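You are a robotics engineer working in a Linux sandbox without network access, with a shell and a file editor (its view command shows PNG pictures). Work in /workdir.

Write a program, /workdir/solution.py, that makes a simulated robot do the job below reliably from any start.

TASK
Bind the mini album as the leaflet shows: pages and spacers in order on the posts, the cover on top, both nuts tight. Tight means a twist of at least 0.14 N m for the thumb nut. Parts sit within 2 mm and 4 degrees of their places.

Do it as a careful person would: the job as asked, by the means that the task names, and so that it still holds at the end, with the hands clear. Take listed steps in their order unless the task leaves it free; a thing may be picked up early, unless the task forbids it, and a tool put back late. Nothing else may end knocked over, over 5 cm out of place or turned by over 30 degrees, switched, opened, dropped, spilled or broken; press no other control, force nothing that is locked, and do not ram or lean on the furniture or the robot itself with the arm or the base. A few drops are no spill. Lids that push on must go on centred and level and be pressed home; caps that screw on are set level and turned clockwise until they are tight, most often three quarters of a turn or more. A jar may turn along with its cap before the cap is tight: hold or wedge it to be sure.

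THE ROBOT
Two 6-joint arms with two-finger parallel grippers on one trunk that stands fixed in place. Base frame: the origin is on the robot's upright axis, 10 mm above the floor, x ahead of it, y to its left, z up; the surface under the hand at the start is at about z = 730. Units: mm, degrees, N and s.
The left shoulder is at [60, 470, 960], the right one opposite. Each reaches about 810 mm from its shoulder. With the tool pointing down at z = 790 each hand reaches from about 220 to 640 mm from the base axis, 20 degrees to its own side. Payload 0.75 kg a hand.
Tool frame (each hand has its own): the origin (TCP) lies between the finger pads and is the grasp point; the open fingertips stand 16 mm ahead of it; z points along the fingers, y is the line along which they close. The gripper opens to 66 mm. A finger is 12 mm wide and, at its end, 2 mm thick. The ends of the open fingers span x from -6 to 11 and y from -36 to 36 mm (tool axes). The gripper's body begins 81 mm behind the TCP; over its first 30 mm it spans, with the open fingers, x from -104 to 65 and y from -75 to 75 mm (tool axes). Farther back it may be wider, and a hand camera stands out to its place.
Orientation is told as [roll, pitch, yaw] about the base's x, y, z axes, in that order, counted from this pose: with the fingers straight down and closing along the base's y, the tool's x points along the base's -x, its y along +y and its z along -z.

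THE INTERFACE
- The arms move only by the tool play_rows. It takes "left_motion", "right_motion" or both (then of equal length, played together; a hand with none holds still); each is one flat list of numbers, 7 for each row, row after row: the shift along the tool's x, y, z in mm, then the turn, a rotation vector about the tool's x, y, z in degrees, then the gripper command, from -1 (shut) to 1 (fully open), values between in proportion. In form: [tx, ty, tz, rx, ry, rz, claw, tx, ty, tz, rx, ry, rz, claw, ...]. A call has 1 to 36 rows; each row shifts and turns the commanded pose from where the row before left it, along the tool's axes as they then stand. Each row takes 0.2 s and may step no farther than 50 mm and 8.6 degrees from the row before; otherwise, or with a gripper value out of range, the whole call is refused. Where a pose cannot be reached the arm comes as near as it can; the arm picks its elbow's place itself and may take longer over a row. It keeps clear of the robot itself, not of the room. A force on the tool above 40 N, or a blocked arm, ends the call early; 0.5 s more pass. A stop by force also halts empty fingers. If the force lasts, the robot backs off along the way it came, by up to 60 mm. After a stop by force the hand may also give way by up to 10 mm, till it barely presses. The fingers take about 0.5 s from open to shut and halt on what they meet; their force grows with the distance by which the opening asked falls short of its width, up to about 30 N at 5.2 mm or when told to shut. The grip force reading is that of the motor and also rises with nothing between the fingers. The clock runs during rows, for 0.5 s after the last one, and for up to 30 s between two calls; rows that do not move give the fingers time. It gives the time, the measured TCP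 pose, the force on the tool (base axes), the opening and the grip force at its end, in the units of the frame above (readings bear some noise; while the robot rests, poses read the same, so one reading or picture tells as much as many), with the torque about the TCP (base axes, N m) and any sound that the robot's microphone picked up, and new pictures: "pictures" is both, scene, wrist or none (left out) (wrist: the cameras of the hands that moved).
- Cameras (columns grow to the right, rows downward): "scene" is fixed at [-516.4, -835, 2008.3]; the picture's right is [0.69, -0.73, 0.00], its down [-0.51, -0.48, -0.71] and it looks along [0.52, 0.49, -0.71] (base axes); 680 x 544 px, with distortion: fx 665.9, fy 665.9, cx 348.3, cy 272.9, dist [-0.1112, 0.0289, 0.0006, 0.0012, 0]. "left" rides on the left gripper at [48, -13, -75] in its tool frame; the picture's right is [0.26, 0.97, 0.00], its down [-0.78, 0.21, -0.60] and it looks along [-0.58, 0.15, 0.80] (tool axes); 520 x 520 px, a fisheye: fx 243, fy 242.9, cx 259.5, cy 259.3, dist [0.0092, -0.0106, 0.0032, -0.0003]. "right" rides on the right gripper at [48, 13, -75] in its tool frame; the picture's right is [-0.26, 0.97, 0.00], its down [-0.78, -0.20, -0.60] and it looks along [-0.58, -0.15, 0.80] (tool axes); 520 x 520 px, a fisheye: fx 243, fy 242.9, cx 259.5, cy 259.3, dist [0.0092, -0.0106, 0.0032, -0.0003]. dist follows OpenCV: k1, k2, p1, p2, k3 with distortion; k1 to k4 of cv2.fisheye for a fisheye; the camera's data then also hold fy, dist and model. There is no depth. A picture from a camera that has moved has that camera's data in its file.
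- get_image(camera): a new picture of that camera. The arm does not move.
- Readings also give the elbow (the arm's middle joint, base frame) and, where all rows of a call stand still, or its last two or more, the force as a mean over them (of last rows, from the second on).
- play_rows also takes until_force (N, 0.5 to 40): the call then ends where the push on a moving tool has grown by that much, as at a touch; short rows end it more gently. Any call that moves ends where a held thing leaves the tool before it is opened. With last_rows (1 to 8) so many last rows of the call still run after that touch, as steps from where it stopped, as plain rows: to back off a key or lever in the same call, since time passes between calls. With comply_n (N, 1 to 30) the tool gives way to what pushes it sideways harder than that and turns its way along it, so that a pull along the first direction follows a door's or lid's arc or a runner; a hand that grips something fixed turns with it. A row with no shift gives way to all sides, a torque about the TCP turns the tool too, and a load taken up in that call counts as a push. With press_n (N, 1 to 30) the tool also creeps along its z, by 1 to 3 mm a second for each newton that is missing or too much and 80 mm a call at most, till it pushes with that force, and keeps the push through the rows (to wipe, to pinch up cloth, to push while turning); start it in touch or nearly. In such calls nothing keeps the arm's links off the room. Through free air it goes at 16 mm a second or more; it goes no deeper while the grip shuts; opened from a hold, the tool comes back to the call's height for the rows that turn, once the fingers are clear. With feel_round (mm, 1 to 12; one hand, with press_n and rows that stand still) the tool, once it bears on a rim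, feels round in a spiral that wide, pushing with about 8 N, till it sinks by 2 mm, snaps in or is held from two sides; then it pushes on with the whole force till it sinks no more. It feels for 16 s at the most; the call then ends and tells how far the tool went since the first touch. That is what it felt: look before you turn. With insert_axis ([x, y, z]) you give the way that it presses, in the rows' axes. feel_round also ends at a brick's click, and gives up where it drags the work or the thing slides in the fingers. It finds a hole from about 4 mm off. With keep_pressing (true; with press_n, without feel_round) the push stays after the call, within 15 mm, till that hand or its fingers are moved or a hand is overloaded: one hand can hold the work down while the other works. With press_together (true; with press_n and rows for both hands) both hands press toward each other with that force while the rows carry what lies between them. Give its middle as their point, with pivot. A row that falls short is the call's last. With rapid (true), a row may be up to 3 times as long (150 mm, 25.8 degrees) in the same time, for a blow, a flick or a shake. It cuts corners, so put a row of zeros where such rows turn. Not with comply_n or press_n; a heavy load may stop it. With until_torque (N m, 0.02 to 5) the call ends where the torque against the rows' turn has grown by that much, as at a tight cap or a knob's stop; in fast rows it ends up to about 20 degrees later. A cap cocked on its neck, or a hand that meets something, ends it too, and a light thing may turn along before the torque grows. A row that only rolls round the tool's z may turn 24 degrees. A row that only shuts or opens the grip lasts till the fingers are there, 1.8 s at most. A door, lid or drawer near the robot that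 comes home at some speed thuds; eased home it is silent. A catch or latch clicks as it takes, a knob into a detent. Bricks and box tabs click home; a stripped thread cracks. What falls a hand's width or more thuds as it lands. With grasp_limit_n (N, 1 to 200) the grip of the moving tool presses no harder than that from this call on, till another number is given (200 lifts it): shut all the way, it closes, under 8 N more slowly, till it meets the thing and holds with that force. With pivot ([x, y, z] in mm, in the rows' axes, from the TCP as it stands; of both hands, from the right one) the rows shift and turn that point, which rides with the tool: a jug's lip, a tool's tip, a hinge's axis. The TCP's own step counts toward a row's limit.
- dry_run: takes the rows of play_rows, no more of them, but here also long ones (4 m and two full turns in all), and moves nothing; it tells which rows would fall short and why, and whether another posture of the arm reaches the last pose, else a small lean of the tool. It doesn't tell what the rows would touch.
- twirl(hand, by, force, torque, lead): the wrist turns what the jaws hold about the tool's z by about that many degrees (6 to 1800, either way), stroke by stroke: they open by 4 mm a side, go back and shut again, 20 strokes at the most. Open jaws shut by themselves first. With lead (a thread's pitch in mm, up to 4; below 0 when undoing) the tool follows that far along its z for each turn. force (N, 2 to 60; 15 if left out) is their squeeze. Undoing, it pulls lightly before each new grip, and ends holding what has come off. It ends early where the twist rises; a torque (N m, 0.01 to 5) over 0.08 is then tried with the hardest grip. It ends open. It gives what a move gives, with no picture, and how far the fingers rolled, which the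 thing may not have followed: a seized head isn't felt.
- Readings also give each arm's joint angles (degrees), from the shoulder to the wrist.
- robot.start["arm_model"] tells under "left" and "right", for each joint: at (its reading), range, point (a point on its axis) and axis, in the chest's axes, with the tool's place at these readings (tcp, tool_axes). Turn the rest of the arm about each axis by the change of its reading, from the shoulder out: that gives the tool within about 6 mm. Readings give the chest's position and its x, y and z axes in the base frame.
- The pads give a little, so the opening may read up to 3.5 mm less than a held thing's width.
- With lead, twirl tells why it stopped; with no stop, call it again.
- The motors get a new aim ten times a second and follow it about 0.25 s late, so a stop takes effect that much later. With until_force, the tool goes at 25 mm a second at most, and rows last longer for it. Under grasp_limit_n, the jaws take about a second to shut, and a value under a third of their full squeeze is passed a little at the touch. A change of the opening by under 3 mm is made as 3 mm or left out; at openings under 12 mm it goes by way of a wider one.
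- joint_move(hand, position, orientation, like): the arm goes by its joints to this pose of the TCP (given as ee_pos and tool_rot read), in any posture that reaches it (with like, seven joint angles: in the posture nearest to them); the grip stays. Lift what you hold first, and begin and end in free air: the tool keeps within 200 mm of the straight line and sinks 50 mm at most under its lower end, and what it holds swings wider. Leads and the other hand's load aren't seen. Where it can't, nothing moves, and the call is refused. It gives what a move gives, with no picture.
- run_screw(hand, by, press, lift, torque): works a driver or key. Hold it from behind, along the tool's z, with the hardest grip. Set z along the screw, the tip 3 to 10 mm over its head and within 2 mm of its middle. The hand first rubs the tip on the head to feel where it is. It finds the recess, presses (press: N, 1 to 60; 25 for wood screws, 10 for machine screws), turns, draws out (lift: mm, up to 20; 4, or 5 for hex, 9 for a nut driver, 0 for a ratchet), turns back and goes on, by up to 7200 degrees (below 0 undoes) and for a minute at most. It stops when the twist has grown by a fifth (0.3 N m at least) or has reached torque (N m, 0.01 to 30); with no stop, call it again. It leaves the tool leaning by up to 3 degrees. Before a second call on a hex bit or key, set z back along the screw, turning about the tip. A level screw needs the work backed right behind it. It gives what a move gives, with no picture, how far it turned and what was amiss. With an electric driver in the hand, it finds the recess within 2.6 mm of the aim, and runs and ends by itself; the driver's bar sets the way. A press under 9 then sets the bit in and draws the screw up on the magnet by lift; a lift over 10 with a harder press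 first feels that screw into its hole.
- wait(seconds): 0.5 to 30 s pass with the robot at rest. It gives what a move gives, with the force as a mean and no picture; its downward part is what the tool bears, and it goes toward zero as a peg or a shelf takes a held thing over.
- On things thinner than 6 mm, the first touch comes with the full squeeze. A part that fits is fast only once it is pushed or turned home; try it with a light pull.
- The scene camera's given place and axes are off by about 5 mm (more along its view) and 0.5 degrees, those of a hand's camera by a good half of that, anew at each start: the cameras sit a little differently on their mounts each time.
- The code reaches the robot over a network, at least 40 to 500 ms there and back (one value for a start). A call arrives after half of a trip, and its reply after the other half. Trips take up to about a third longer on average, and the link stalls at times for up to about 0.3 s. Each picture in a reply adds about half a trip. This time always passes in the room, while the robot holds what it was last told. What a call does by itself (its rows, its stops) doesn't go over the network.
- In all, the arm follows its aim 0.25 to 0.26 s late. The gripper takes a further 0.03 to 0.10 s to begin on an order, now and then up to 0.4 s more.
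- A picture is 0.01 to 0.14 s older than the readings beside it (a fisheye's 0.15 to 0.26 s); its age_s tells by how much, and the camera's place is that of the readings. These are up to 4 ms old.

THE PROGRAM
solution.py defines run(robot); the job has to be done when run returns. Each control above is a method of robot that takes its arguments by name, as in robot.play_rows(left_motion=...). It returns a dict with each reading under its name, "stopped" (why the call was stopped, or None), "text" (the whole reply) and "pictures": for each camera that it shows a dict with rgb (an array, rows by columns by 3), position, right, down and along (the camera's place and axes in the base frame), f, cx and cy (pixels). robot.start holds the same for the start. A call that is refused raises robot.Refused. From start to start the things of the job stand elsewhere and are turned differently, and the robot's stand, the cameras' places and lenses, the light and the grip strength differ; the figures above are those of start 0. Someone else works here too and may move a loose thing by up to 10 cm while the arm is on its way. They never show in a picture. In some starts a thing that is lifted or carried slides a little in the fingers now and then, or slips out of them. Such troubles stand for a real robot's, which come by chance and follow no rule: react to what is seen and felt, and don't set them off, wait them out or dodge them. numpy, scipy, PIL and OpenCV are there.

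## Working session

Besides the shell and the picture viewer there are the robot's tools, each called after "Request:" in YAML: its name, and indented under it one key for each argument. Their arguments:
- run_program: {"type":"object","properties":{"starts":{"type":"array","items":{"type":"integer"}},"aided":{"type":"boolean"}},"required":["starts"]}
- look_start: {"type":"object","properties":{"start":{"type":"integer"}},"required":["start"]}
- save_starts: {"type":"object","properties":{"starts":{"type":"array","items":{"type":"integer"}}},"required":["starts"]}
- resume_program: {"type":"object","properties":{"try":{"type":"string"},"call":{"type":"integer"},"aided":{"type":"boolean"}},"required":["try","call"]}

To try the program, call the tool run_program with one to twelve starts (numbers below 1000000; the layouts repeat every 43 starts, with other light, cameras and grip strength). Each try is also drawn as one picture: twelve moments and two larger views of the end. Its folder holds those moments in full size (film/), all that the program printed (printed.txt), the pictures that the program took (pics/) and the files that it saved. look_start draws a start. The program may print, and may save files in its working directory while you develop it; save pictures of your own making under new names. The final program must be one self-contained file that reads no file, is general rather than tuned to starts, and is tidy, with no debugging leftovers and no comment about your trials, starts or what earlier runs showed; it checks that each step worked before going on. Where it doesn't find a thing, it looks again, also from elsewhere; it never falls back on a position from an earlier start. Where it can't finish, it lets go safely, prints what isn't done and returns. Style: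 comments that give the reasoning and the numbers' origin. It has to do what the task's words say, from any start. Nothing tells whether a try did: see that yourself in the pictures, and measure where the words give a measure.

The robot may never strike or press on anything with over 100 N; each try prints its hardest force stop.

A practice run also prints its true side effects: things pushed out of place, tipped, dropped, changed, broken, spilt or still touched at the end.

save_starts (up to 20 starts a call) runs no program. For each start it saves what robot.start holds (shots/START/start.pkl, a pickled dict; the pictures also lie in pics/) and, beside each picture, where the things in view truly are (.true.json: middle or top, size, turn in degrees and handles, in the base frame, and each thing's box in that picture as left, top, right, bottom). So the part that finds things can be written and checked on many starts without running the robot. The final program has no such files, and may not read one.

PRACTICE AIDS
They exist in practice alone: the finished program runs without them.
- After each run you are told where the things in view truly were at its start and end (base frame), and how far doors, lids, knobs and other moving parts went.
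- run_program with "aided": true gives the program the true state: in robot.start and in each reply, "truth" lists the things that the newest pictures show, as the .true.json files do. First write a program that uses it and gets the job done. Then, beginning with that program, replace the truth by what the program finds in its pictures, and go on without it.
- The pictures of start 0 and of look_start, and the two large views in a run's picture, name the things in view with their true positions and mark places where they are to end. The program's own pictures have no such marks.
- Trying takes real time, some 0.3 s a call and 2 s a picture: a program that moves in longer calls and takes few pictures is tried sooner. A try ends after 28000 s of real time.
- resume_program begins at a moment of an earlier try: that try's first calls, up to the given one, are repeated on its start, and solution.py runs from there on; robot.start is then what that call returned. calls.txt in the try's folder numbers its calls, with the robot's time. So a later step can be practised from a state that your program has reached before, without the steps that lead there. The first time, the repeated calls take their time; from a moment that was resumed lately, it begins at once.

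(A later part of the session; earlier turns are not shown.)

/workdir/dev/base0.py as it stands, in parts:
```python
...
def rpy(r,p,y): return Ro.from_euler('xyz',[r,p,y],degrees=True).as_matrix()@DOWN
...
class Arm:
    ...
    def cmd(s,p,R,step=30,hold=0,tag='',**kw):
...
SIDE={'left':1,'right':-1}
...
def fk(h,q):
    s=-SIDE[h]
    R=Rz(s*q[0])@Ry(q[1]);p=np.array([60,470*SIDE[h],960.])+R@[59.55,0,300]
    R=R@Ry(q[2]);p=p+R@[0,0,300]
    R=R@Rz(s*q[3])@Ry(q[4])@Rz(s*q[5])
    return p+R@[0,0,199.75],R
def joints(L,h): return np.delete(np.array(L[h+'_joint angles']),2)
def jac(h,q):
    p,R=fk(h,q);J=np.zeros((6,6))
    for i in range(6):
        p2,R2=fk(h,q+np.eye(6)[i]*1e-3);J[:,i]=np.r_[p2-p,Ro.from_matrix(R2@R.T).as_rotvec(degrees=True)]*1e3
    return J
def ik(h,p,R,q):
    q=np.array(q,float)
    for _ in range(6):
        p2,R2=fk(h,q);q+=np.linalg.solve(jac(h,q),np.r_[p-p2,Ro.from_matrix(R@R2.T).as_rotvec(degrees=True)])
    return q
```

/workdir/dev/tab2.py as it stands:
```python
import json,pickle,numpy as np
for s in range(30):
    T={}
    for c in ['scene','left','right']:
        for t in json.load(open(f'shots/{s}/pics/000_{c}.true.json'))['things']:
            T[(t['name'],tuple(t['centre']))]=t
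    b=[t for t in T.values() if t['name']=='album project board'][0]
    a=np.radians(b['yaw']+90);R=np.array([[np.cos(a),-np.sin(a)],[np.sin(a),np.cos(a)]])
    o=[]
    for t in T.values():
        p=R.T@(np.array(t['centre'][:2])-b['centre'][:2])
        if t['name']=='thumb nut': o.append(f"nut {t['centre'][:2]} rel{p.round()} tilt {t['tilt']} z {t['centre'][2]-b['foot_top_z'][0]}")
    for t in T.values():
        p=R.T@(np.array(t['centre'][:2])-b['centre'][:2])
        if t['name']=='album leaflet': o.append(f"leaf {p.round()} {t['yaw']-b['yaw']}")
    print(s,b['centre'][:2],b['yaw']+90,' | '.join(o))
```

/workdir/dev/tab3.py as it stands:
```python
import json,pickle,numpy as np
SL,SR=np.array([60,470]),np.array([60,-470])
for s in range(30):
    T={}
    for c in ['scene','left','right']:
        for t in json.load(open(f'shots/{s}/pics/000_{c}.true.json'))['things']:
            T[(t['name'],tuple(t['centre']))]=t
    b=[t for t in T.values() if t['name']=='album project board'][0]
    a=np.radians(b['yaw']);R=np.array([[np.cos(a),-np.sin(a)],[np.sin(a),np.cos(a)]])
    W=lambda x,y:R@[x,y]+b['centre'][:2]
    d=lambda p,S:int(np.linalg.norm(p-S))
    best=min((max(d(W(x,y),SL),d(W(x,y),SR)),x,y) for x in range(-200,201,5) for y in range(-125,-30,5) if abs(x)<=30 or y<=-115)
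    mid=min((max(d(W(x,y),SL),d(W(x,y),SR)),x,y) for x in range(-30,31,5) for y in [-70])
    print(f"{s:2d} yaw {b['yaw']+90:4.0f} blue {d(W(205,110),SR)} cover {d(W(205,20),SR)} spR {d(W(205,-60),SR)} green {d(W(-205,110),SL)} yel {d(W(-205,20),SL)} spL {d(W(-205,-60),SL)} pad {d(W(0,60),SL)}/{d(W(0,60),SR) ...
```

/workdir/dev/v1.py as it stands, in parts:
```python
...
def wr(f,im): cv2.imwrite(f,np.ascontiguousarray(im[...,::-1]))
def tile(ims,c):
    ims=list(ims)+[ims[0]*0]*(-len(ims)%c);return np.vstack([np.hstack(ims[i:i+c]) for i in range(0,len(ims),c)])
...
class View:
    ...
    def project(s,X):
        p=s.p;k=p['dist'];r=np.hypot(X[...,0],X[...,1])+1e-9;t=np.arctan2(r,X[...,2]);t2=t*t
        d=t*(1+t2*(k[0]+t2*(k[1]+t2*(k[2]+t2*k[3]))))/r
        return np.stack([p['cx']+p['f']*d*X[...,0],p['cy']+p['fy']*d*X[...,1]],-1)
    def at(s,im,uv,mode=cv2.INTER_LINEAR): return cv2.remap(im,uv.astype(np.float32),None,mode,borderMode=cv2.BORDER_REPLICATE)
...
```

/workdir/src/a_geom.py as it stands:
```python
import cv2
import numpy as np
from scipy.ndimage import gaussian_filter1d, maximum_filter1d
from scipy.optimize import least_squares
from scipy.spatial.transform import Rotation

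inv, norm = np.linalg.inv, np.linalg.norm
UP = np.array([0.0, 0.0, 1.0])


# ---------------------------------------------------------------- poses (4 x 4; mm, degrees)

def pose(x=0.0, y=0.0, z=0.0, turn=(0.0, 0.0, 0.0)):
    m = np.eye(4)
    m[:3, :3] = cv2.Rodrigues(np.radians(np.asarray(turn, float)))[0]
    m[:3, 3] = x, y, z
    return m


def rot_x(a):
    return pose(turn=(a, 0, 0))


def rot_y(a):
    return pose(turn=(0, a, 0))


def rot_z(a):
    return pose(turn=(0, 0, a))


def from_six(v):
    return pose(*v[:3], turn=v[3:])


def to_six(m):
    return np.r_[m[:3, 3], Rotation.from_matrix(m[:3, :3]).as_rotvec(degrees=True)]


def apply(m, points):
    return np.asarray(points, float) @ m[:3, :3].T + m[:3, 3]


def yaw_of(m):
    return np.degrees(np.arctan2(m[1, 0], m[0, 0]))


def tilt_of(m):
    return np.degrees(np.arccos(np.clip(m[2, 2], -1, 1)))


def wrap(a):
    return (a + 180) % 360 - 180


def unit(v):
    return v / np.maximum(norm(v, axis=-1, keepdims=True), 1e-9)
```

```bash
cd /workdir && python dev/tab3.py; python dev/tab2.py | head -40
```

```text
 0 yaw   -6 blue 423 cover 353 spR 299 green 531 yel 457 spL 398 pad 631/536 site (498, -40, -125) [225.  -0.] mid 532 nuts [(383, 0), (592, 28)]
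 1 yaw  -11 blue 505 cover 441 spR 392 green 592 yel 507 spL 434 pad 643/630 site (530, 25, -125) [304.   1.] mid 557 nuts [(468, 0), (671, 0)]
 2 yaw   -3 blue 526 cover 452 spR 391 green 559 yel 481 spL 415 pad 642/623 site (529, -5, -125) [299.   3.] mid 554 nuts [(342, 0), (364, 0)]
 3 yaw   -8 blue 498 cover 435 spR 388 green 537 yel 453 spL 382 pad 600/625 site (514, 45, -125) [264.  -2.] mid 541 nuts [(448, 0), (541, 0)]
 4 yaw   14 blue 607 cover 521 spR 446 green 489 yel 428 spL 384 pad 621/650 site (529, -25, -125) [303.  -1.] mid 558 nuts [(428, 0), (417, 0)]
 5 yaw   -3 blue 480 cover 401 spR 335 green 580 yel 507 spL 448 pad 681/563 site (521, -70, -125) [284.   1.] mid 581 nuts [(497, 0), (665, 180)]
 6 yaw   -8 blue 533 cover 478 spR 440 green 495 yel 408 spL 332 pad 538/677 site (505, 115, -125) [242.   2.] mid 601 nuts [(621, 0), (562, 85)]
 7 yaw   -7 blue 441 cover 368 spR 311 green 564 yel 488 spL 426 pad 656/547 site (510, -50, -125) [256.   2.] mid 553 nuts [(512, 0), (408, 0)]
 8 yaw   -8 blue 502 cover 441 spR 395 green 527 yel 443 spL 371 pad 587/633 site (511, 55, -125) [259.   1.] mid 551 nuts [(499, 0), (669, 0)]
 9 yaw  -13 blue 470 cover 412 spR 371 green 567 yel 482 spL 408 pad 618/608 site (514, 35, -125) [266.   1.] mid 539 nuts [(691, 24), (597, 0)]
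10 yaw   14 blue 577 cover 498 spR 431 green 379 yel 315 spL 272 pad 509/657 site (502, 50, -125) [234.  -2.] mid 548 nuts [(501, 0), (462, 0)]
11 yaw   14 blue 687 cover 609 spR 544 green 409 yel 329 spL 264 pad 494/770 site (537, 145, -125) [320.   0.] mid 659 nuts [(526, 0), (492, 0)]
12 yaw   13 blue 613 cover 534 spR 467 green 412 yel 342 spL 289 pad 526/690 site (518, 65, -125) [275.   2.] mid 579 nuts [(718, 0), (622, 0)]
13 yaw    8 blue 576 cover 490 spR 414 green 566 yel 502 spL 452 pad 689/618 site (538, -75, -125) [320.  -1.] mid 600 nuts [(417, 0), (688, 0)]
14 yaw   -3 blue 579 cover 509 spR 452 green 554 yel 470 spL 399 pad 614/686 site (537, 60, -125) [321.  -0.] mid 589 nuts [(727, 0), (356, 0)]
15 yaw   13 blue 665 cover 582 spR 511 green 484 yel 411 spL 353 pad 588/724 site (550, 55, -125) [346.   0.] mid 606 nuts [(518, 0), (472, 0)]
16 yaw   14 blue 624 cover 540 spR 468 green 466 yel 400 spL 350 pad 588/679 site (533, 15, -125) [307.   2.] mid 560 nuts [(476, 0), (278, 0)]
17 yaw  -11 blue 505 cover 426 spR 359 green 701 yel 621 spL 552 pad 771/586 site (567, -100, -125) [377.   0.] mid 655 nuts [(566, 0), (349, 0)]
18 yaw  -11 blue 484 cover 405 spR 339 green 686 yel 607 spL 539 pad 760/567 site (557, -105, -125) [357.   2.] mid 646 nuts [(714, 0), (623, 22)]
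19 yaw   -2 blue 647 cover 583 spR 533 green 523 yel 435 spL 358 pad 554/769 site (540, 160, -125) [323.  -2.] mid 678 nuts [(376, 0), (673, 0)]
20 yaw   -9 blue 540 cover 472 spR 418 green 605 yel 520 spL 447 pad 656/654 site (543, 30, -125) [330.  -2.] mid 572 nuts [(700, 0), (351, 0)]
21 yaw    1 blue 551 cover 470 spR 401 green 575 yel 501 spL 440 pad 672/624 site (538, -35, -125) [320.  -1.] mid 570 nuts [(475, 0), (440, 0)]
22 yaw   30 blue 693 cover 603 spR 523 green 485 yel 451 spL 434 pad 659/666 site (536, -100, -125) [318.  -1.] mid 608 nuts [(582, 0), (524, 47)]
23 yaw   -9 blue 399 cover 321 spR 258 green 608 yel 535 spL 476 pad 709/491 site (511, -110, -125) [258.  -2.] mid 608 nuts [(482, 0), (297, 0)]
24 yaw    0 blue 547 cover 467 spR 399 green 581 yel 506 spL 444 pad 675/623 site (538, -35, -125) [322.  -1.] mid 571 nuts [(529, 0), (507, 0)]
25 yaw    9 blue 659 cover 585 spR 522 green 447 yel 366 spL 297 pad 523/752 site (536, 130, -125) [316.  -2.] mid 646 nuts [(506, 0), (448, 0)]
26 yaw  -11 blue 463 cover 391 spR 335 green 622 yel 541 spL 472 pad 693/570 site (532, -50, -125) [307.   2.] mid 580 nuts [(421, 0), (526, 0)]
27 yaw   -5 blue 543 cover 467 spR 405 green 606 yel 526 spL 458 pad 679/636 site (546, -15, -125) [337.   1.] mid 576 nuts [(516, 0), (598, 0)]
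28 yaw  -10 blue 540 cover 477 spR 429 green 587 yel 501 spL 425 pad 629/666 site (535, 60, -125) [313.  -1.] mid 580 nuts [(506, 0), (457, 0)]
29 yaw  -14 blue 485 cover 428 spR 387 green 585 yel 498 spL 423 pad 626/624 site (520, 45, -125) [283.  -0.] mid 547 nuts [(452, 0), (475, 0)]
0 [345.0, -53.0] -6.0 nut [225.0, -124.0] rel[-112.  -83.] tilt 0 z 16.0 | nut [516.0, -92.0] rel[174. -21.] tilt 28 z 9.0 | leaf [363. -73.] -1.0
1 [431.0, 2.0] -11.0 nut [298.0, 67.0] rel[-143.   38.] tilt 0 z 16.0 | nut [616.0, 93.0] rel[164. 125.] tilt 0 z 16.0
2 [424.0, -9.0] -3.0 nut [273.0, -202.0] rel[-141. -201.] tilt 0 z 16.0 | nut [323.0, 217.0] rel[-113.  220.] tilt 0 z 16.0
3 [394.0, 25.0] -8.0 nut [261.0, -69.0] rel[-119. -112.] tilt 0 z 16.0 | nut [527.0, -195.0] rel[ 162. -199.] tilt 0 z 16.0
4 [430.0, 5.0] 14.0 nut [316.0, -126.0] rel[-142. -100.] tilt 0 z 15.0 | nut [339.0, -160.0] rel[-128. -138.] tilt 0 z 15.0
5 [405.0, -75.0] -3.0 nut [325.0, -49.0] rel[-81.  22.] tilt 0 z 16.0 | nut [606.0, 89.0] rel[192. 174.] tilt 180 z 7.0
6 [382.0, 98.0] -8.0 nut [525.0, -58.0] rel[ 163. -135.] tilt 0 z 16.0 | nut [588.0, 277.0] rel[179. 206.] tilt 85 z 9.0 | leaf [355. -44.] -6.0
7 [374.0, -63.0] -7.0 nut [299.0, 17.0] rel[-84.  70.] tilt 0 z 15.0 | nut [316.0, -152.0] rel[-47. -95.] tilt 0 z 15.0 | leaf [328.  98.] 3.0
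8 [390.0, 38.0] -8.0 nut [276.0, 20.0] rel[-110.  -34.] tilt 0 z 16.0 | nut [582.0, 51.0] rel[188.  40.] tilt 0 z 7.0
9 [396.0, 7.0] -13.0 nut [573.0, -7.0] rel[176.  26.] tilt 24 z 9.0 | nut [569.0, -157.0] rel[ 205. -121.] tilt 0 z 6.0 | leaf [336.  23.] 2.0
10 [343.0, 77.0] 14.0 nut [274.0, -16.0] rel[-89. -74.] tilt 0 z 16.0 | nut [234.0, -42.0] rel[-135.  -89.] tilt 0 z 16.0
11 [406.0, 171.0] 14.0 nut [564.0, 319.0] rel[189. 105.] tilt 0 z 7.0 | nut [315.0, -49.0] rel[-142. -191.] tilt 0 z 16.0 | leaf [ 317. -123.] 1.0
12 [382.0, 93.0] 13.0 nut [604.0, 0.0] rel[ 195. -141.] tilt 0 z 7.0 | nut [571.0, 114.0] rel[189. -22.] tilt 0 z 7.0 | leaf [326. -13.] 1.0
13 [454.0, -58.0] 8.0 nut [324.0, -147.0] rel[-141.  -70.] tilt 0 z 15.0 | nut [669.0, -148.0] rel[ 200. -119.] tilt 0 z 6.0
14 [449.0, 53.0] -3.0 nut [655.0, 52.0] rel[206.  10.] tilt 0 z 6.0 | nut [319.0, 225.0] rel[-139.  165.] tilt 0 z 15.0
15 [455.0, 82.0] 13.0 nut [355.0, -44.0] rel[-126. -100.] tilt 0 z 16.0 | nut [354.0, -100.0] rel[-139. -155.] tilt 0 z 16.0
16 [425.0, 47.0] 14.0 nut [296.0, 56.0] rel[-123.   40.] tilt 0 z 16.0 | nut [251.0, 268.0] rel[-115.  257.] tilt 0 z 16.0
17 [481.0, -122.0] -11.0 nut [608.0, -328.0] rel[ 164. -178.] tilt 0 z 16.0 | nut [334.0, -253.0] rel[-119. -157.] tilt 0 z 16.0
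18 [460.0, -125.0] -11.0 nut [673.0, -103.0] rel[205.  62.] tilt 0 z 7.0 | nut [623.0, -203.0] rel[175. -45.] tilt 22 z 9.0
19 [454.0, 154.0] -2.0 nut [348.0, 227.0] rel[-108.   69.] tilt 0 z 16.0 | nut [655.0, 154.0] rel[201.   7.] tilt 0 z 7.0
20 [458.0, 8.0] -9.0 nut [642.0, -80.0] rel[196. -58.] tilt 0 z 6.0 | nut [363.0, 291.0] rel[-138.  265.] tilt 0 z 15.0
21 [446.0, -34.0] 1.0 nut [381.0, -119.0] rel[-66. -84.] tilt 0 z 16.0 | nut [313.0, -109.0] rel[-134.  -73.] tilt 0 z 16.0
22 [476.0, -25.0] 30.0 nut [522.0, -116.0] rel[  -6. -102.] tilt 0 z 16.0 | nut [528.0, 234.0] rel[175. 198.] tilt 47 z 9.0
23 [364.0, -130.0] -9.0 nut [298.0, 50.0] rel[-93. 167.] tilt 0 z 16.0 | nut [244.0, -236.0] rel[-102. -123.] tilt 0 z 16.0 | leaf [343.  51.] 14.0
24 [447.0, -36.0] 0.0 nut [316.0, 7.0] rel[-131.   43.] tilt 0 z 16.0 | nut [422.0, -114.0] rel[-25. -78.] tilt 0 z 16.0
25 [419.0, 146.0] 9.0 nut [343.0, 50.0] rel[-90. -83.] tilt 0 z 16.0 | nut [311.0, 98.0] rel[-114.  -31.] tilt 0 z 16.0
26 [420.0, -71.0] -11.0 nut [302.0, -125.0] rel[-106.  -76.] tilt 0 z 15.0 | nut [353.0, 33.0] rel[-86.  89.] tilt 0 z 15.0 | leaf [336.  18.] 12.0
27 [460.0, -25.0] -5.0 nut [375.0, 61.0] rel[-92.  78.] tilt 0 z 16.0 | nut [606.0, -226.0] rel[ 163. -188.] tilt 0 z 16.0
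28 [447.0, 36.0] -10.0 nut [310.0, -30.0] rel[-123.  -89.] tilt 0 z 16.0 | nut [353.0, 118.0] rel[-107.   64.] tilt 0 z 16.0
29 [415.0, 13.0] -14.0 nut [291.0, -81.0] rel[ -98. -121.] tilt 0 z 16.0 | nut [293.0, 56.0] rel[-129.   12.] tilt 0 z 16.0 | leaf [316. -71.] 7.0
```

```bash
cd /workdir && cat > dev/t14.py <<'E'
from v1 import *
L=pickle.load(open('runs/007_start5/log.pkl','rb'))
ims=[]
for r in L[1:]:
    if r['tag']=='finger' and r['hand']=='left':
        print(r['left_finger_gap'],r['left_finger_force'])
        ims.append(r['pictures']['left']['rgb'])
big=[cv2.resize(ims[i][130:480,60:460],None,fx=2,fy=2,interpolation=cv2.INTER_CUBIC) for i in(0,2,4,5)]
wr('dev/a.png',(255*(tile(big,2)/255.)**.6).astype(np.uint8))
E
python dev/t14.py
```

```text
66.0 0.1
49.9 0.0
33.0 0.0
19.9 0.1
13.0 0.0
0.0 20.8
66.0 0.0
```

View /workdir/dev/a.png

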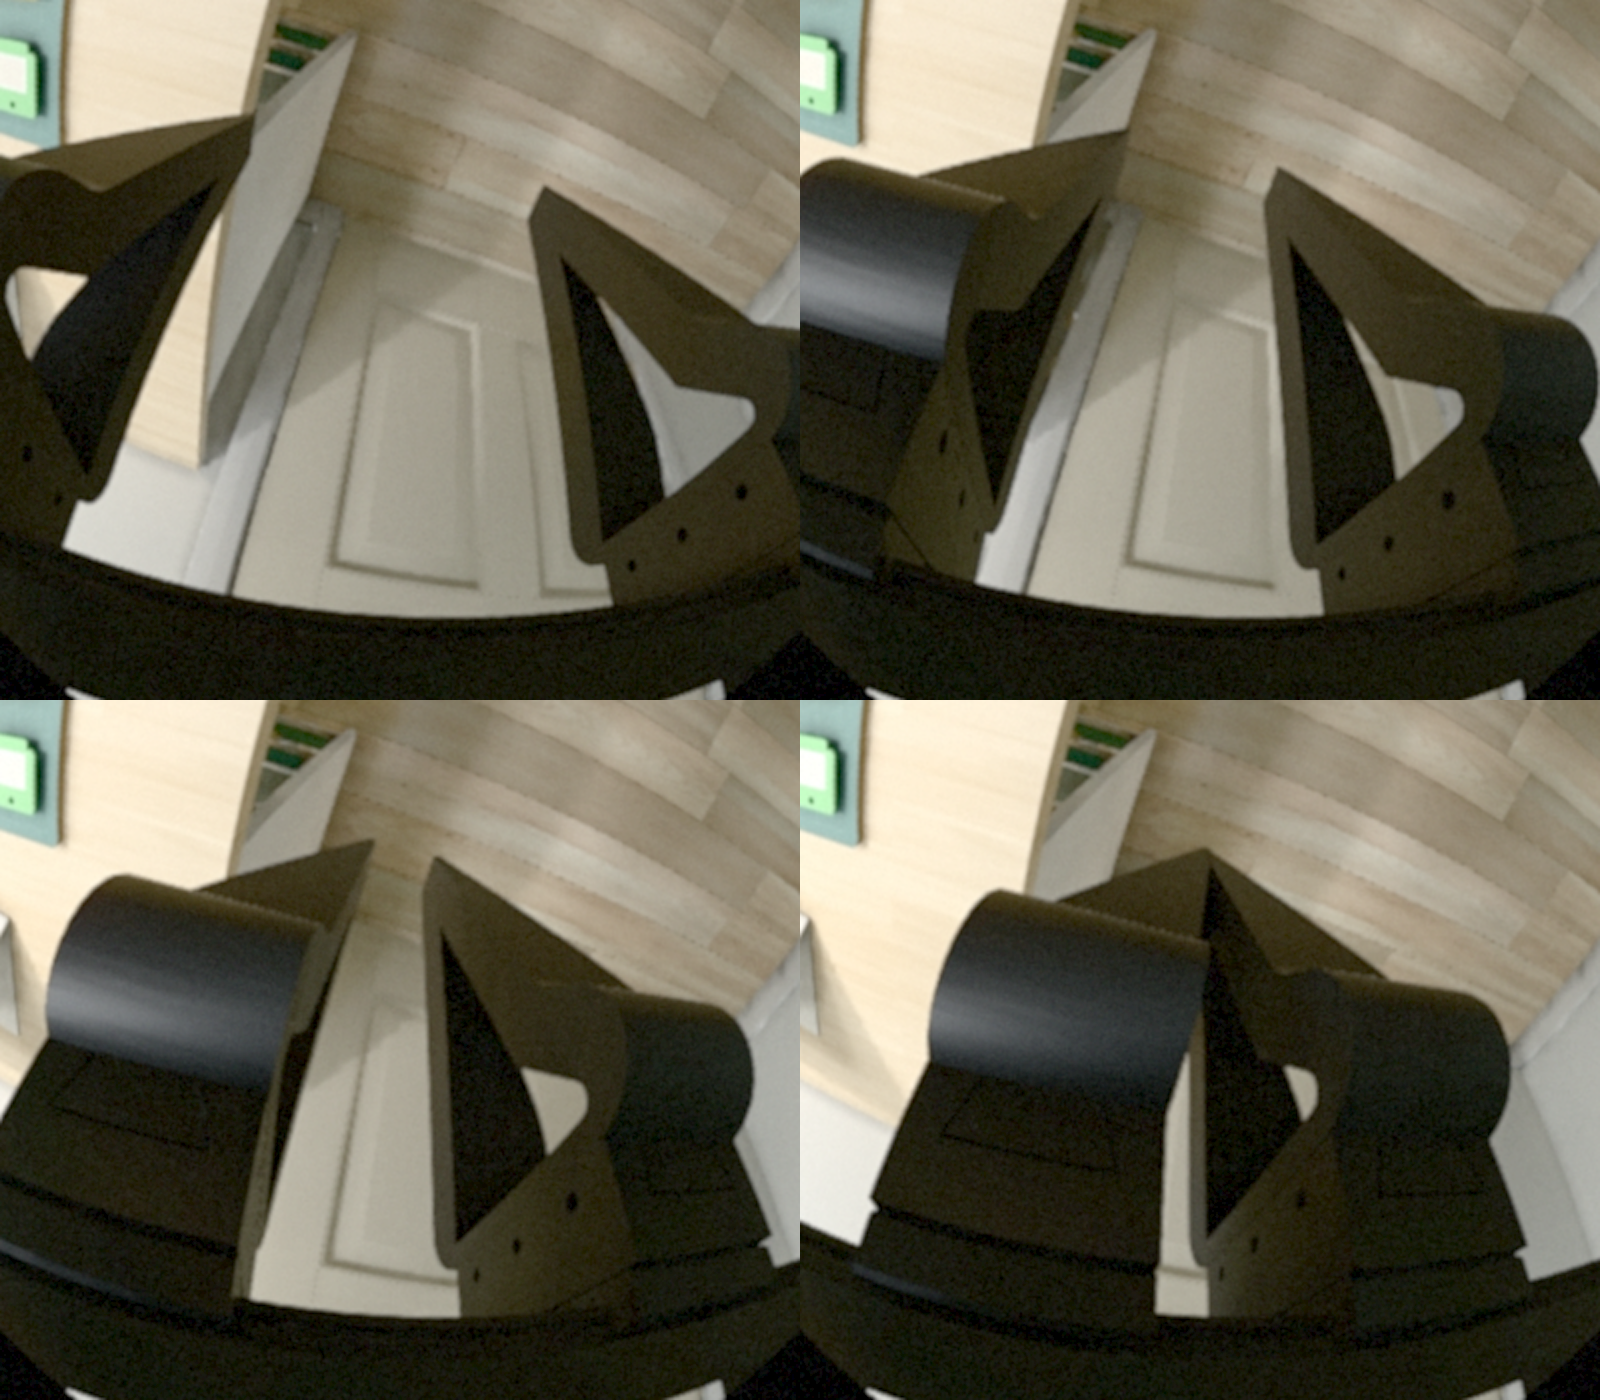

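```bash
cd /workdir && cat > dev/t15.py <<'E'
from v1 import *
def toolof(r,h):
    M=pose(*r[h+'_ee_pos']);M[:3,:3]=Rotation.from_euler('xyz',r[h+'_tool_rot'],degrees=True).as_matrix()@np.diag([-1.,1,-1]);return M
L=pickle.load(open('runs/007_start5/log.pkl','rb'))
R=[r for r in L[1:] if r['tag']=='finger' and r['hand']=='left']
v=View(R[0]['pictures']['left']);C=inv(v.read)@toolof(R[0],'left');print(to_six(inv(C)))
px={66:[(745,322),(545,187),(529,216),(572,540)],33:[(680,301),(480,168),(465,208),(490,545)],13:[(630,288),(435,157),(423,200),(436,545)]}
px2={66:[None,(253,114),(250,152),(105,480)],13:[None,(374,141),None,None]}
for k in range(4):
    def f(P):
        o=[v.project(apply(C,P+[0,g/2,0]))-((np.array(px[g][k])+.5)/2-.5+[60,130]) for g in px]
        o+=[v.project(apply(C,(P+[0,g/2,0])*[1,-1,1]))-((np.array(px2[g][k])+.5)/2-.5+[60,130]) for g in px2 if px2[g][k] and 0]
        return np.ravel(o)
    s=least_squares(f,np.zeros(3));print(k,s.x,s.fun)
for s in range(8):
    S=pickle.load(open(f'shots/{s}/start.pkl','rb'))
    print([to_six(inv(toolof(S,h))@View(S['pictures'][h]).read) for h in('left','right')],S['pictures']['left']['f'],S['pictures']['left']['cx'],S['pictures']['left']['dist'])
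E
python dev/t15.py
```

```text
[ 48.55 -12.87 -74.02 -31.11 -23.96  72.45]
0 [ 17.48  21.79 -26.61] [ 0.46 -2.02 -0.08  0.58 -0.3   1.15]
1 [ 8.26 -0.68 21.84] [ 0.25 -0.14 -0.53  0.13  0.29  0.01]
2 [-3.13  0.22 24.46] [-0.63  2.94 -0.07 -0.96  0.62 -1.85]
3 [-27.09   6.81 -44.91] [-0.13  1.82  0.47 -0.26 -0.18 -1.38]
[array([ 48.65, -12.97, -73.97, -31.3 , -23.92,  72.46]), array([ 47.  ,  12.47, -75.93, -25.78, -33.28, 100.78])] 243.0 259.5 [ 0.01 -0.01  0.   -0.  ]
[array([ 48.58, -13.04, -74.07, -31.16, -24.06,  72.5 ]), array([ 47.22,  12.57, -75.86, -25.73, -33.48, 100.83])] 243.0 259.5 [ 0.01 -0.01  0.   -0.  ]
[array([ 48.61, -13.23, -73.7 , -31.26, -23.88,  72.4 ]), array([ 46.7 ,  12.71, -75.79, -25.71, -33.21, 100.77])] 243.0 259.5 [ 0.01 -0.01  0.   -0.  ]
[array([ 48.75, -12.91, -73.83, -31.18, -24.05,  72.32]), array([ 46.98,  12.55, -76.04, -25.64, -33.46, 100.75])] 243.0 259.5 [ 0.01 -0.01  0.   -0.  ]
[array([ 48.54, -13.07, -73.77, -31.14, -23.89,  72.38]), array([ 46.59,  12.69, -75.79, -25.64, -33.32, 100.77])] 243.0 259.5 [ 0.01 -0.01  0.   -0.  ]
[array([ 48.39, -12.98, -73.73, -31.08, -23.99,  72.4 ]), array([ 47.13,  12.51, -75.91, -25.69, -33.37, 100.81])] 243.0 259.5 [ 0.01 -0.01  0.   -0.  ]
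[array([ 48.67, -12.96, -73.81, -31.28, -23.94,  72.41]), array([ 46.97,  12.42, -75.89, -25.79, -33.28, 100.78])] 243.0 259.5 [ 0.01 -0.01  0.   -0.  ]
[array([ 48.3 , -13.09, -73.82, -31.11, -24.1 ,  72.37]), array([ 46.88,  12.9 , -75.88, -25.73, -33.46, 100.84])] 243.0 259.5 [ 0.01 -0.01  0.   -0.  ]
```

```bash
cd /workdir && cat > dev/t16.py <<'E'
from v1 import *
MOUNT=dict(left=from_six([48.56,-13.07,-73.89,-31.09,-23.88,72.46]),right=from_six([46.92,12.57,-75.86,-25.82,-33.42,100.78]))
P0=np.array([[16,20,-28],[8.3,0.5,16],[-3.1,0,16],[-25,0,-45.]])
def pts(P,g):
    X=[];T=[];S=[]
    for sg in(1,-1):
        Q=(P+[0,g/2,0])*[1,sg,1]
        for k,fr in enumerate((np.linspace(.25,.93,12),np.linspace(.3,.75,4),np.linspace(.08,.7,14))):
            X.append(Q[k]+fr[:,None]*(Q[k+1]-Q[k]));T.append(np.tile(sg*unit(Q[k+1]-Q[k]),(len(fr),1)));S+=[k+3*(sg<0)]*len(fr)
    return np.vstack(X),np.vstack(T),np.array(S)
def proj(v,h,c,P,g):
    C=inv(MOUNT[h])@from_six(c);X,T,S=pts(P,g);u=v.project(apply(C,X));t=unit(v.project(apply(C,X+.1*T))-u);return u,t,np.c_[-t[:,1],t[:,0]],S
def meas(v,u,t,n,R):
    s=np.arange(-R-2,R+2.01,.25)
    y=np.mean([v.at(v.f,u[:,None]+n[:,None]*s[None,:,None]+t[:,None]*k,cv2.INTER_CUBIC) for k in(-1,0,1)],0).mean(-1)
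    g=gaussian_filter1d(y[:,11:-5]-y[:,5:-11],1,axis=1);sel=g/(y[:,:-16]+15)**2
    k=sel.argmax(1);w=abs(np.arange(g.shape[1])-k[:,None])<=5;k=np.clip((g*w).argmax(1),1,g.shape[1]-2);i=np.arange(len(u))
    a,b,c=g[i,k-1],g[i,k],g[i,k+1];off=s[8+k]+np.clip(.125*(a-c)/np.minimum(a-2*b+c,-1e-6),-.2,.2)
    return u+n*off[:,None],(b>10)&(y[i,k]<70)
D={}
for s in(0,5,6,20,22):
    L=pickle.load(open(f'runs/007_start{s}/log.pkl','rb'))
    for h in MOUNT:
        R=[r for r in L[1:] if r['hand']==h and h in r['pictures']]
        D[s,h]=[(View(r['pictures'][h]),r[h+'_finger_gap']) for r in R[:3]+[r for r in R if r['tag']=='finger' and 15<r[h+'_finger_gap']<60]]
for s in range(30):
    S=pickle.load(open(f'shots/{s}/start.pkl','rb'))
    for h in MOUNT: D.setdefault((s,h),[]).append((View(S['pictures'][h]),66.))
K=list(D);c={k:np.zeros(7) for k in K};P=P0.copy()
for R in(16,10,6,4,3,2,2):
    A=[];b=[]
    for j,k in enumerate(K):
        for v,g in D[k]:
            u,t,n,S=proj(v,k[1],c[k][:6],P,g);m,ok=meas(v,u,t,n,R)
            if g<60: ok&=~np.isin(S,(4,5) if k[1]=='left' else (1,2))
            r=((m-u)*n).sum(1)-c[k][6];J=np.zeros((len(u),12+7*len(K)),np.float32)
            for i in range(12): J[:,i]=((proj(v,k[1],c[k][:6],P+np.eye(12)[i].reshape(4,3)*.01,g)[0]-u)*n).sum(1)*100
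            for i in range(6): J[:,12+7*j+i]=((proj(v,k[1],c[k][:6]+np.eye(6)[i]*.01,P,g)[0]-u)*n).sum(1)*100
            J[:,12+7*j+6]=1;A.append(J[ok]);b.append(r[ok])
    A=np.vstack(A).astype(float);b=np.concatenate(b)
    sg=np.r_[5,5,.01, 3,1,.01, 3,.5,.5, 5,2,.01,np.tile([3,3,3,.3,.3,.3,.3],len(K))];x=np.r_[(P-P0).ravel(),np.concatenate([c[k] for k in K])];d=0*x
    for cc in(R/2,R/3,R/5,R/6):
        r=b-A@d;w=1/(1+(r/cc)**2)**2/(R/8)**2
        d=np.linalg.solve(A.T@(A*w[:,None])+np.diag(1/sg**2),A.T@(w*b)-x/sg**2)
    P+=d[:12].reshape(4,3)
    for j,k in enumerate(K): c[k]+=d[12+7*j:19+7*j]
    print(R,np.median(abs(r)),P.ravel())
for k in K[:16]: print(k,c[k])
X=np.array([c[k] for k in K]);print(X[::2].mean(0),X[1::2].mean(0),X.std(0),abs(X).max(0))
ims=[]
for k in K[:12]:
    v,g=D[k][1];im=cv2.resize(v.rgb,None,fx=2,fy=2)
    for u in proj(v,k[1],c[k][:6],P,g)[0]: cv2.circle(im,tuple(((u*2+.5)*16).astype(int)),16,(255,0,255),-1,cv2.LINE_AA,4)
    ims.append(im[330:730,220:820])
wr('dev/a.png',tile(ims,3))
E
time python dev/t16.py; python dev/t12.py
```

```text
16 0.18654116330414539 [ 16.15  21.7  -28.     8.23   0.13  16.    -2.06   0.2   15.66 -23.82   5.94 -45.  ]
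10 0.13029280628979084 [ 16.3   21.3  -28.     8.12   0.3   16.    -1.81  -0.05  15.29 -23.28   5.77 -45.  ]
6 0.10962724560202239 [ 16.27  21.1  -28.     8.     0.37  16.    -1.8   -0.06  14.9  -23.26   5.78 -45.  ]
4 0.10552215058410053 [ 16.26  20.94 -28.     7.91   0.43  16.    -1.8   -0.06  14.69 -23.28   5.81 -45.  ]
3 0.10381126344236351 [ 16.26  20.85 -28.     7.87   0.46  16.    -1.79  -0.06  14.59 -23.26   5.82 -45.  ]
2 0.10038501877392031 [ 16.27  20.77 -28.     7.82   0.49  16.    -1.77  -0.05  14.51 -23.27   5.83 -45.  ]
2 0.10114469258742277 [ 16.27  20.77 -28.     7.83   0.49  16.    -1.77  -0.05  14.52 -23.26   5.83 -45.  ]
(0, 'left') [ 2.05  0.38  1.99  0.5  -0.1   0.13  0.23]
(0, 'right') [-0.08  0.3   0.23 -0.06 -0.11 -0.13  0.01]
(5, 'left') [ 0.39 -1.07  8.29  0.33  0.2   0.36 -0.15]
(5, 'right') [ 3.1  -2.35 -1.27 -0.17 -0.27  0.15  0.24]
(6, 'left') [-1.74 -0.41  5.57  0.07  0.13  0.21  0.33]
(6, 'right') [ 1.34 -1.28 -0.69  0.16  0.03  0.1   0.26]
(20, 'left') [ 4.96 -5.28 -0.52  0.04  0.05  0.54  0.2 ]
(20, 'right') [ 0.93 -0.85 -0.37  0.07  0.11 -0.16  0.15]
(22, 'left') [-0.9  -0.65  2.07  0.19  0.04  0.47 -0.02]
(22, 'right') [-1.59 -2.91  3.28 -0.33 -0.05 -0.02 -0.03]
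(1, 'left') [ 3.05  0.26 -1.15  0.18 -0.07  0.17 -0.07]
(1, 'right') [ 3.34 -2.4   1.01 -0.14  0.07 -0.06  0.14]
(2, 'left') [-1.18 -0.45  7.48 -0.07  0.18 -0.01  0.34]
(2, 'right') [-0.04 -0.15  0.04  0.34 -0.09 -0.08 -0.24]
(3, 'left') [ 1.66 -3.35 -1.12  0.04  0.25  0.05  0.01]
(3, 'right') [-3.06  0.21 -1.88 -0.09 -0.09 -0.16  0.03]
[ 1.11 -0.48  2.67  0.08  0.06  0.13  0.08] [-1.05 -0.4   0.17 -0.   -0.07 -0.05  0.05] [2.6  1.67 3.42 0.16 0.14 0.18 0.13] [8.43 5.28 8.29 0.5  0.31 0.54 0.34]
left [ 48.56 -13.07 -73.89 -31.09 -23.88  72.46] [0.13 0.18 0.18 0.06 0.04 0.03]
0 left 3 [0.52 0.53 0.45 0.21 0.17 0.12] [-1.38  0.41  0.91 -0.1   0.22  0.22  0.25 -0.24 -0.88  0.5  -2.08 -0.43  0.    1.23 -0.57  0.08 -0.09 -0.04 -0.09 -0.17 -0.09 -0.21]
right [ 46.92  12.57 -75.86 -25.82 -33.42 100.78] [0.14 0.17 0.16 0.04 0.05 0.03]
0 right 3 [0.19 0.41 0.22 0.07 0.06 0.04] [-0.39 -0.83  0.82 -0.03 -0.09  0.1  -0.17  0.37 -0.25 -1.01  1.7   4.62 -0.1   0.18 -0.5  -0.19 -0.03 -0.07 -0.09 -0.03 -0.02 -0.04]
5 left 3 [0.26 0.5  0.36 0.11 0.08 0.07] [ 0.62  3.79 -6.   -0.51  0.35  0.27 -1.1  -0.04 -1.07  4.01 -1.4  -0.85 -0.03  1.37 -0.51 -0.37 -0.   -0.04 -0.04 -0.05 -0.06 -0.05]
5 right 3 [0.43 0.33 0.24 0.11 0.1  0.08] [ 3.13  0.94  1.56 -0.01  0.02 -0.14  0.96  0.28 -0.75 -1.65 -1.08 -1.94 -0.23  0.75  0.46 -0.19 -0.05 -0.02 -0.09 -0.09 -0.08 -0.08]
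6 left 3 [0.37 0.32 0.41 0.1  0.1  0.11] [ 1.21  0.46 -5.18 -0.24 -0.06 -0.05 -0.19 -0.37 -0.   -0.15  0.79 -0.94 -0.02  0.57  0.48 -0.24 -0.06 -0.12 -0.19 -0.09 -0.1  -0.11]
6 right 3 [0.43 0.62 0.44 0.22 0.09 0.14] [ 0.39 -0.35  3.38 -0.14 -0.02  0.   -0.05 -0.09 -0.51  0.27  0.07  0.85  0.    0.73 -1.25  0.48 -0.04 -0.04 -0.12 -0.12 -0.11 -0.05]
20 left 3 [0.27 0.29 0.24 0.1  0.11 0.07] [ 4.41  3.63  4.31 -0.16  0.01 -0.23 -0.59 -0.19 -0.4   2.24 -0.61  3.12 -0.02  0.66  0.14 -0.45 -0.02 -0.04 -0.07 -0.08 -0.07 -0.09]
20 right 3 [0.71 0.61 0.29 0.09 0.05 0.08] [ 0.72 -0.92  1.44 -0.36  0.13  0.11  1.22  0.13 -1.21 -1.36 -2.63  0.86 -0.07  1.23 -0.82 -0.16 -0.02 -0.07 -0.06 -0.03 -0.08 -0.01]
22 left 3 [0.4  0.58 0.48 0.15 0.1  0.09] [ 2.39 -1.65 -0.85  0.04  0.02 -0.06 -0.31  0.68 -1.66  1.09  0.53  0.06 -0.4   1.15  0.1   0.06 -0.05 -0.06 -0.14 -0.06 -0.07 -0.11]
22 right 3 [0.51 0.3  0.29 0.14 0.07 0.08] [ 3.67 -1.45 -3.58 -0.16  0.02 -0.23  1.69  0.37 -1.09 -3.14 -2.7  -3.93 -0.18  1.13 -0.37 -0.1  -0.03 -0.03 -0.09 -0.09 -0.05 -0.08]Traceback (most recent call last):
  File "/workdir/dev/t16.py", line 52, in <module>
    v,g=D[k][1];im=cv2.resize(v.rgb,None,fx=2,fy=2)
        ~~~~^^^
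IndexError: list index out of range

real	0m5.496s
user	0m6.064s
sys	0m0.896s
```

View /workdir/dev/a.png

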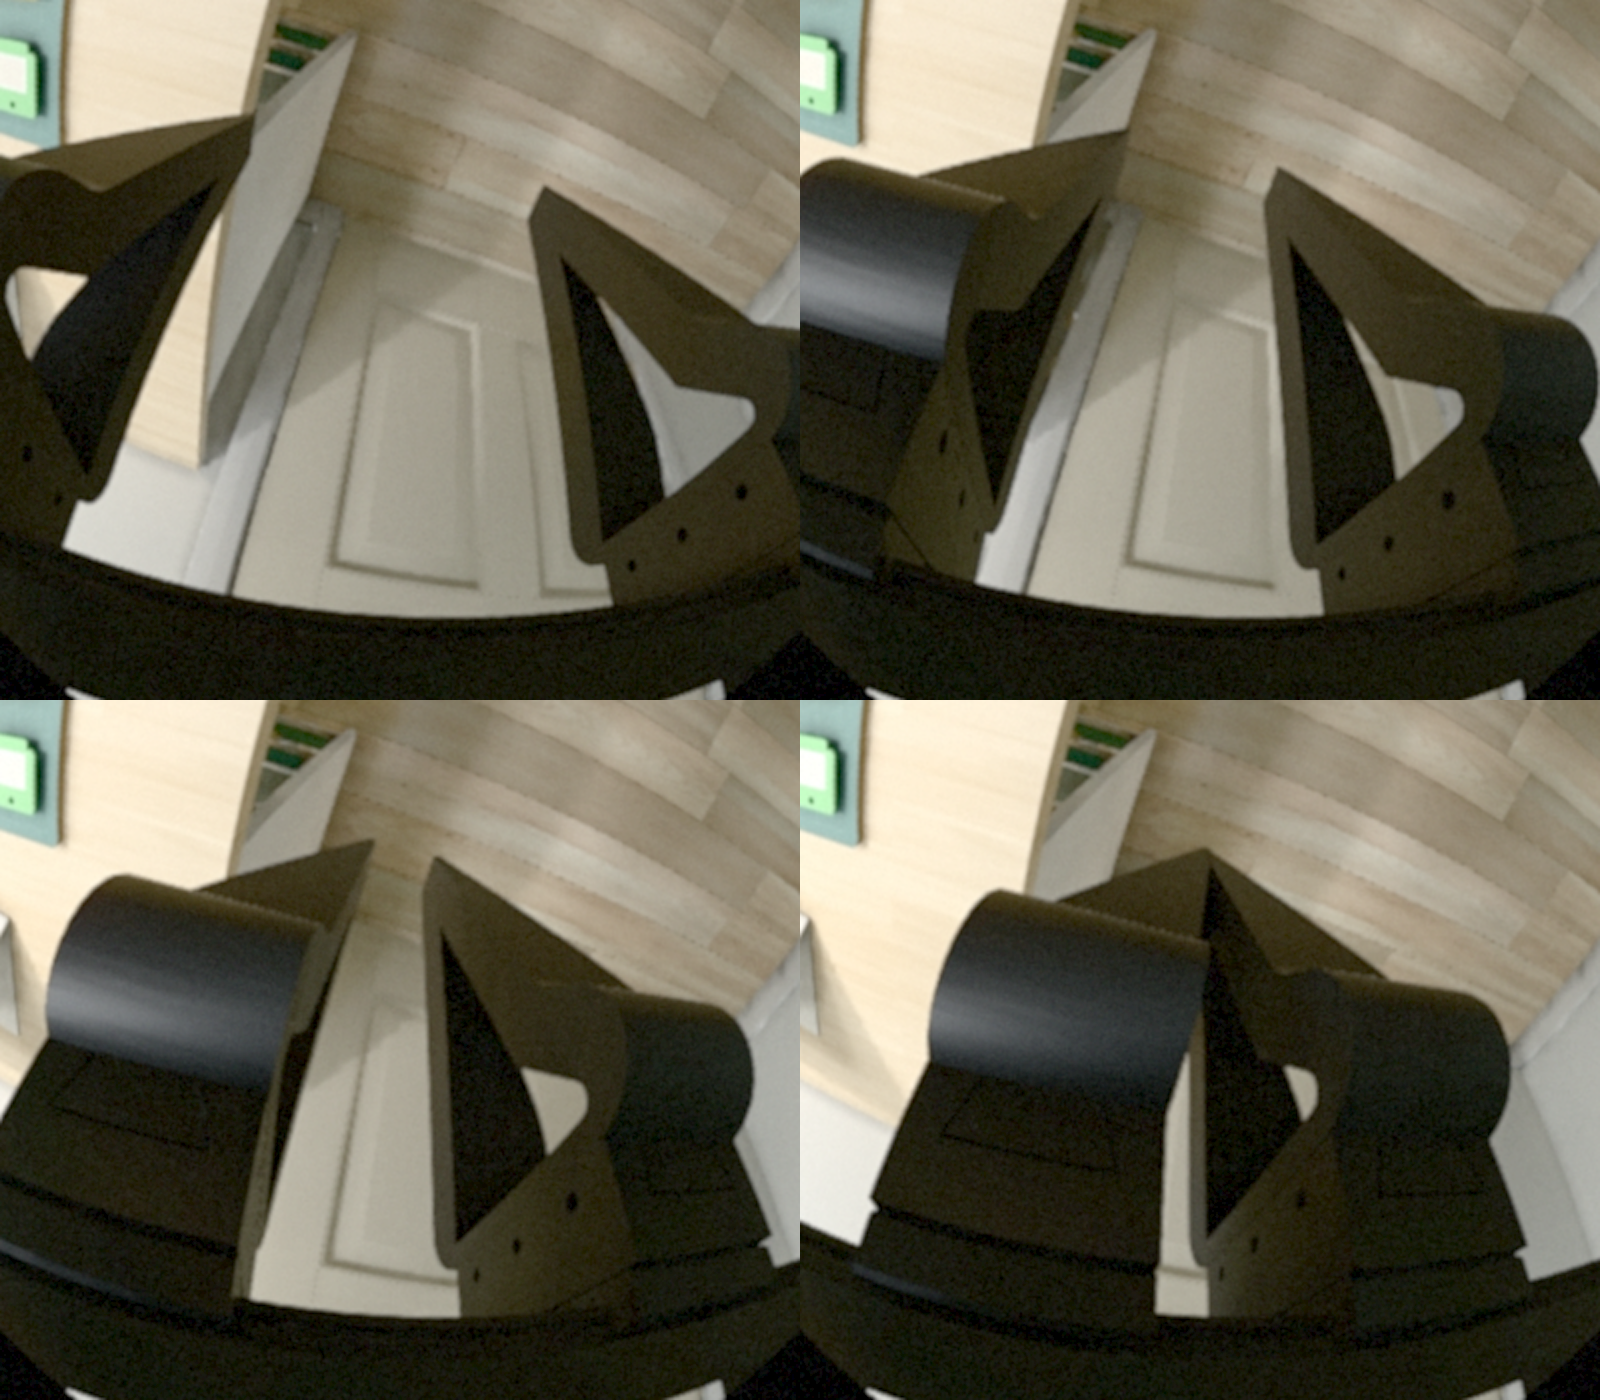

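```bash
cd /workdir && cat > dev/t17.py <<'E'
import sys;sys.path.insert(0,'dev')
from base0 import *
for s in(0,5,6,20,22):
    L=pickle.load(open(f'runs/007_start{s}/log.pkl','rb'))
    for h in SIDE:
        R=[r for r in L[1:] if r['hand']==h];rows=[];pq=joints(L[0],h)
        for r in R:
            q=ik(h,np.array(r[h+'_ee_pos']),rpy(*r[h+'_tool_rot']),joints(r,h));c=ik(h,r['cp'],r['cR'],q)
            rows.append(np.r_[q,q-c,q-pq]);pq=q
        A=np.array(rows);q=A[:,:6];a=np.radians(np.c_[q[:,1]+11,q[:,1]+q[:,2],q[:,1]+q[:,2]+q[:,4]]);sn=np.sin(a)
        G=np.c_[0*q[:,0],sn@[1,.6,.15],sn@[0,1,.25],0*q[:,0],sn[:,2],0*q[:,0]]
        out=''
        for j in range(6):
            m=abs(A[:,12+j])>1.5;d=np.sign(A[m,12+j]);g=G[m,j];X=np.c_[d*0+1,d,g,d*abs(g)] if j==1 else np.c_[d*0+1,d]
            if j==4:X=np.c_[X,g]
            x=np.linalg.lstsq(X,A[m,6+j],rcond=None)[0];out+=f' j{j+1} {x} {np.std(A[m,6+j]-X@x):.2f}|'
        print(s,h[0],out)
E
python dev/t17.py
```

```text
0 l  j1 [-0.15 -0.14] 0.25| j2 [-1.05 -0.64  1.17 -0.39] 0.12| j3 [ 0.17 -0.42] 0.34| j4 [ 0.51 -0.21] 0.27| j5 [-0.06 -0.27 -0.36] 0.23| j6 [-0.35 -0.11] 0.36|
0 r  j1 [ 0.01 -0.17] 0.09| j2 [-0.35 -0.62  0.89 -0.44] 0.26| j3 [ 0.15 -0.42] 0.32| j4 [-1.03 -0.14] 0.79| j5 [-0.08 -0.28  0.07] 0.30| j6 [ 0.36 -0.16] 0.61|
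5 l  j1 [ 0.02 -0.14] 0.11| j2 [-0.31 -0.9   0.6  -0.13] 0.49| j3 [ 0.07 -0.38] 0.35| j4 [ 0.32 -0.09] 0.42| j5 [-0.01 -0.26  0.66] 0.30| j6 [-0.12 -0.17] 0.37|
5 r  j1 [ 0.03 -0.17] 0.14| j2 [-0.45 -0.54  0.9  -0.54] 0.12| j3 [-0.03 -0.37] 0.31| j4 [ 0.05 -0.19] 0.32| j5 [ 0.08 -0.2   0.65] 0.23| j6 [ 0.06 -0.13] 0.42|
6 l  j1 [-0.03 -0.12] 0.11| j2 [-0.47 -0.03  0.97 -0.85] 0.18| j3 [-0.04 -0.48] 0.31| j4 [-0.15 -0.2 ] 0.37| j5 [-0.06 -0.2   0.53] 0.31| j6 [-0.1  -0.11] 0.27|
6 r  j1 [-0.06 -0.11] 0.20| j2 [-0.73  0.01  0.61 -0.83] 0.61| j3 [ 0.4  -0.52] 0.60| j4 [ 0.18 -0.22] 0.39| j5 [-0.22 -0.33  0.21] 0.38| j6 [-0.14 -0.15] 0.41|
20 l  j1 [-0.06 -0.19] 0.28| j2 [-1.43  0.51  1.8  -1.36] 0.68| j3 [-0.18 -0.18] 0.68| j4 [ 0.55 -0.26] 0.54| j5 [0.2  0.27 0.74] 1.54| j6 [ 0.3  -0.99] 4.23|
20 r  j1 [-0.54 -0.01] 0.41| j2 [ 0.2  -0.29  0.04 -0.47] 0.59| j3 [ 0.59 -0.32] 0.96| j4 [ 1.03 -0.24] 0.50| j5 [-0.44 -0.3   0.6 ] 0.62| j6 [-1.02 -0.26] 0.67|
22 l  j1 [-0.14 -0.13] 0.17| j2 [-0.07 -0.8   0.45 -0.26] 0.25| j3 [ 0.27 -0.37] 0.43| j4 [0.74 0.05] 0.57| j5 [-0.33 -0.24  0.11] 0.35| j6 [-0.6  -0.09] 0.50|
22 r  j1 [ 0.01 -0.11] 0.14| j2 [-0.92 -0.66  1.28 -0.37] 0.19| j3 [-0.32 -0.26] 0.47| j4 [-0.37 -0.28] 0.29| j5 [ 0.33 -0.13  0.13] 0.38| j6 [ 0.18 -0.19] 0.25|
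```

```bash
cd /workdir && cat dev/base0.py > solution.py && cat >> solution.py <<'E'
def path(a,Q):
    rows=[]
    for q in Q:
        p,R=fk(a.h,q);rows+=list(a.cR.T@(p-a.cp))+list(Ro.from_matrix(a.cR.T@R).as_rotvec(degrees=True))+[a.grip];a.cp,a.cR=p,R
    a.last=a.r.play_rows(**{a.h+'_motion':[float(x) for x in rows]})
    mp,mR=a.pose();q=joints(a.last,a.h);p2,R2=fk(a.h,q);J=jac(a.h,q);W=np.r_[[1/.15]*3,[1/.05]*3]
    d=np.linalg.lstsq(np.vstack([J*W[:,None],np.eye(6)/.03]),np.r_[np.r_[mp-p2,Ro.from_matrix(mR@R2.T).as_rotvec(degrees=True)]*W,np.zeros(6)],rcond=None)[0]
    return q+d
def run(robot):
    h='right';a=Arm(robot,h);l=Arm(robot,'left');l.cmd([330,330,1000],rpy(0,0,-45))
    a.cmd([320,-100,950],rpy(0,0,90));a.cmd([320,0,850],rpy(0,0,90))
    q0=ik(h,a.cp,a.cR,joints(a.last,h));rng=np.random.default_rng(0);J=jac(h,q0);out={}
    print(q0);print(J)
    def test(name,f,n=8):
        E=[]
        for i in range(n+1):
            q=q0+rng.normal(0,.08,6);E.append(path(a,f(q))-q)
        E=np.array(E[1:]);out[name]=E;print(name,E.mean(0),E.std(0),(E@J.T).std(0)[:3])
    up=np.array([0,-4.5,0,0,0,0.]);side=np.array([1,0,1.5,1.5,1.5,1.5])
    for n in(1,3,10): test(f'back{n}',lambda q:[q+up*.5+side*.5,q+up+side,q+up+side]+[q+(up+side)*(1-(k+1)/n) for k in range(n)] if n>1 else [q+up*.5,q+up*.8+side*.8,q+up*.8+side*.8,q])
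    test('ease',lambda q:[q+up*.5+side*.5,q+up+side,q+up+side]+[q+(up+side)*k for k in(.6,.35,.2,.12,.07,.04,.02,.01,0)])
    b=np.array([.3,0,.7,.5,.5,.4])
    test('dither',lambda q:[q+b*(1-k/20)*(-1)**k for k in range(21)])
    test('dither2',lambda q:[q+b*(1-k/32)*(-1)**(k//2) for k in range(33)])
    test('side1',lambda q:[q+side*.8,q+side*.8,q+side*.8,q])
    test('side1b',lambda q:[q-side*.8,q-side*.8,q+side*.8,q+side*.8,q+side*.8,q])
    test('side2',lambda q:[q+side*1.2,q+side*1.2,q+side*1.2,q+side*.6,q])
    pickle.dump(out,open('out.pkl','wb'))
E
```

```text
(no output)
```

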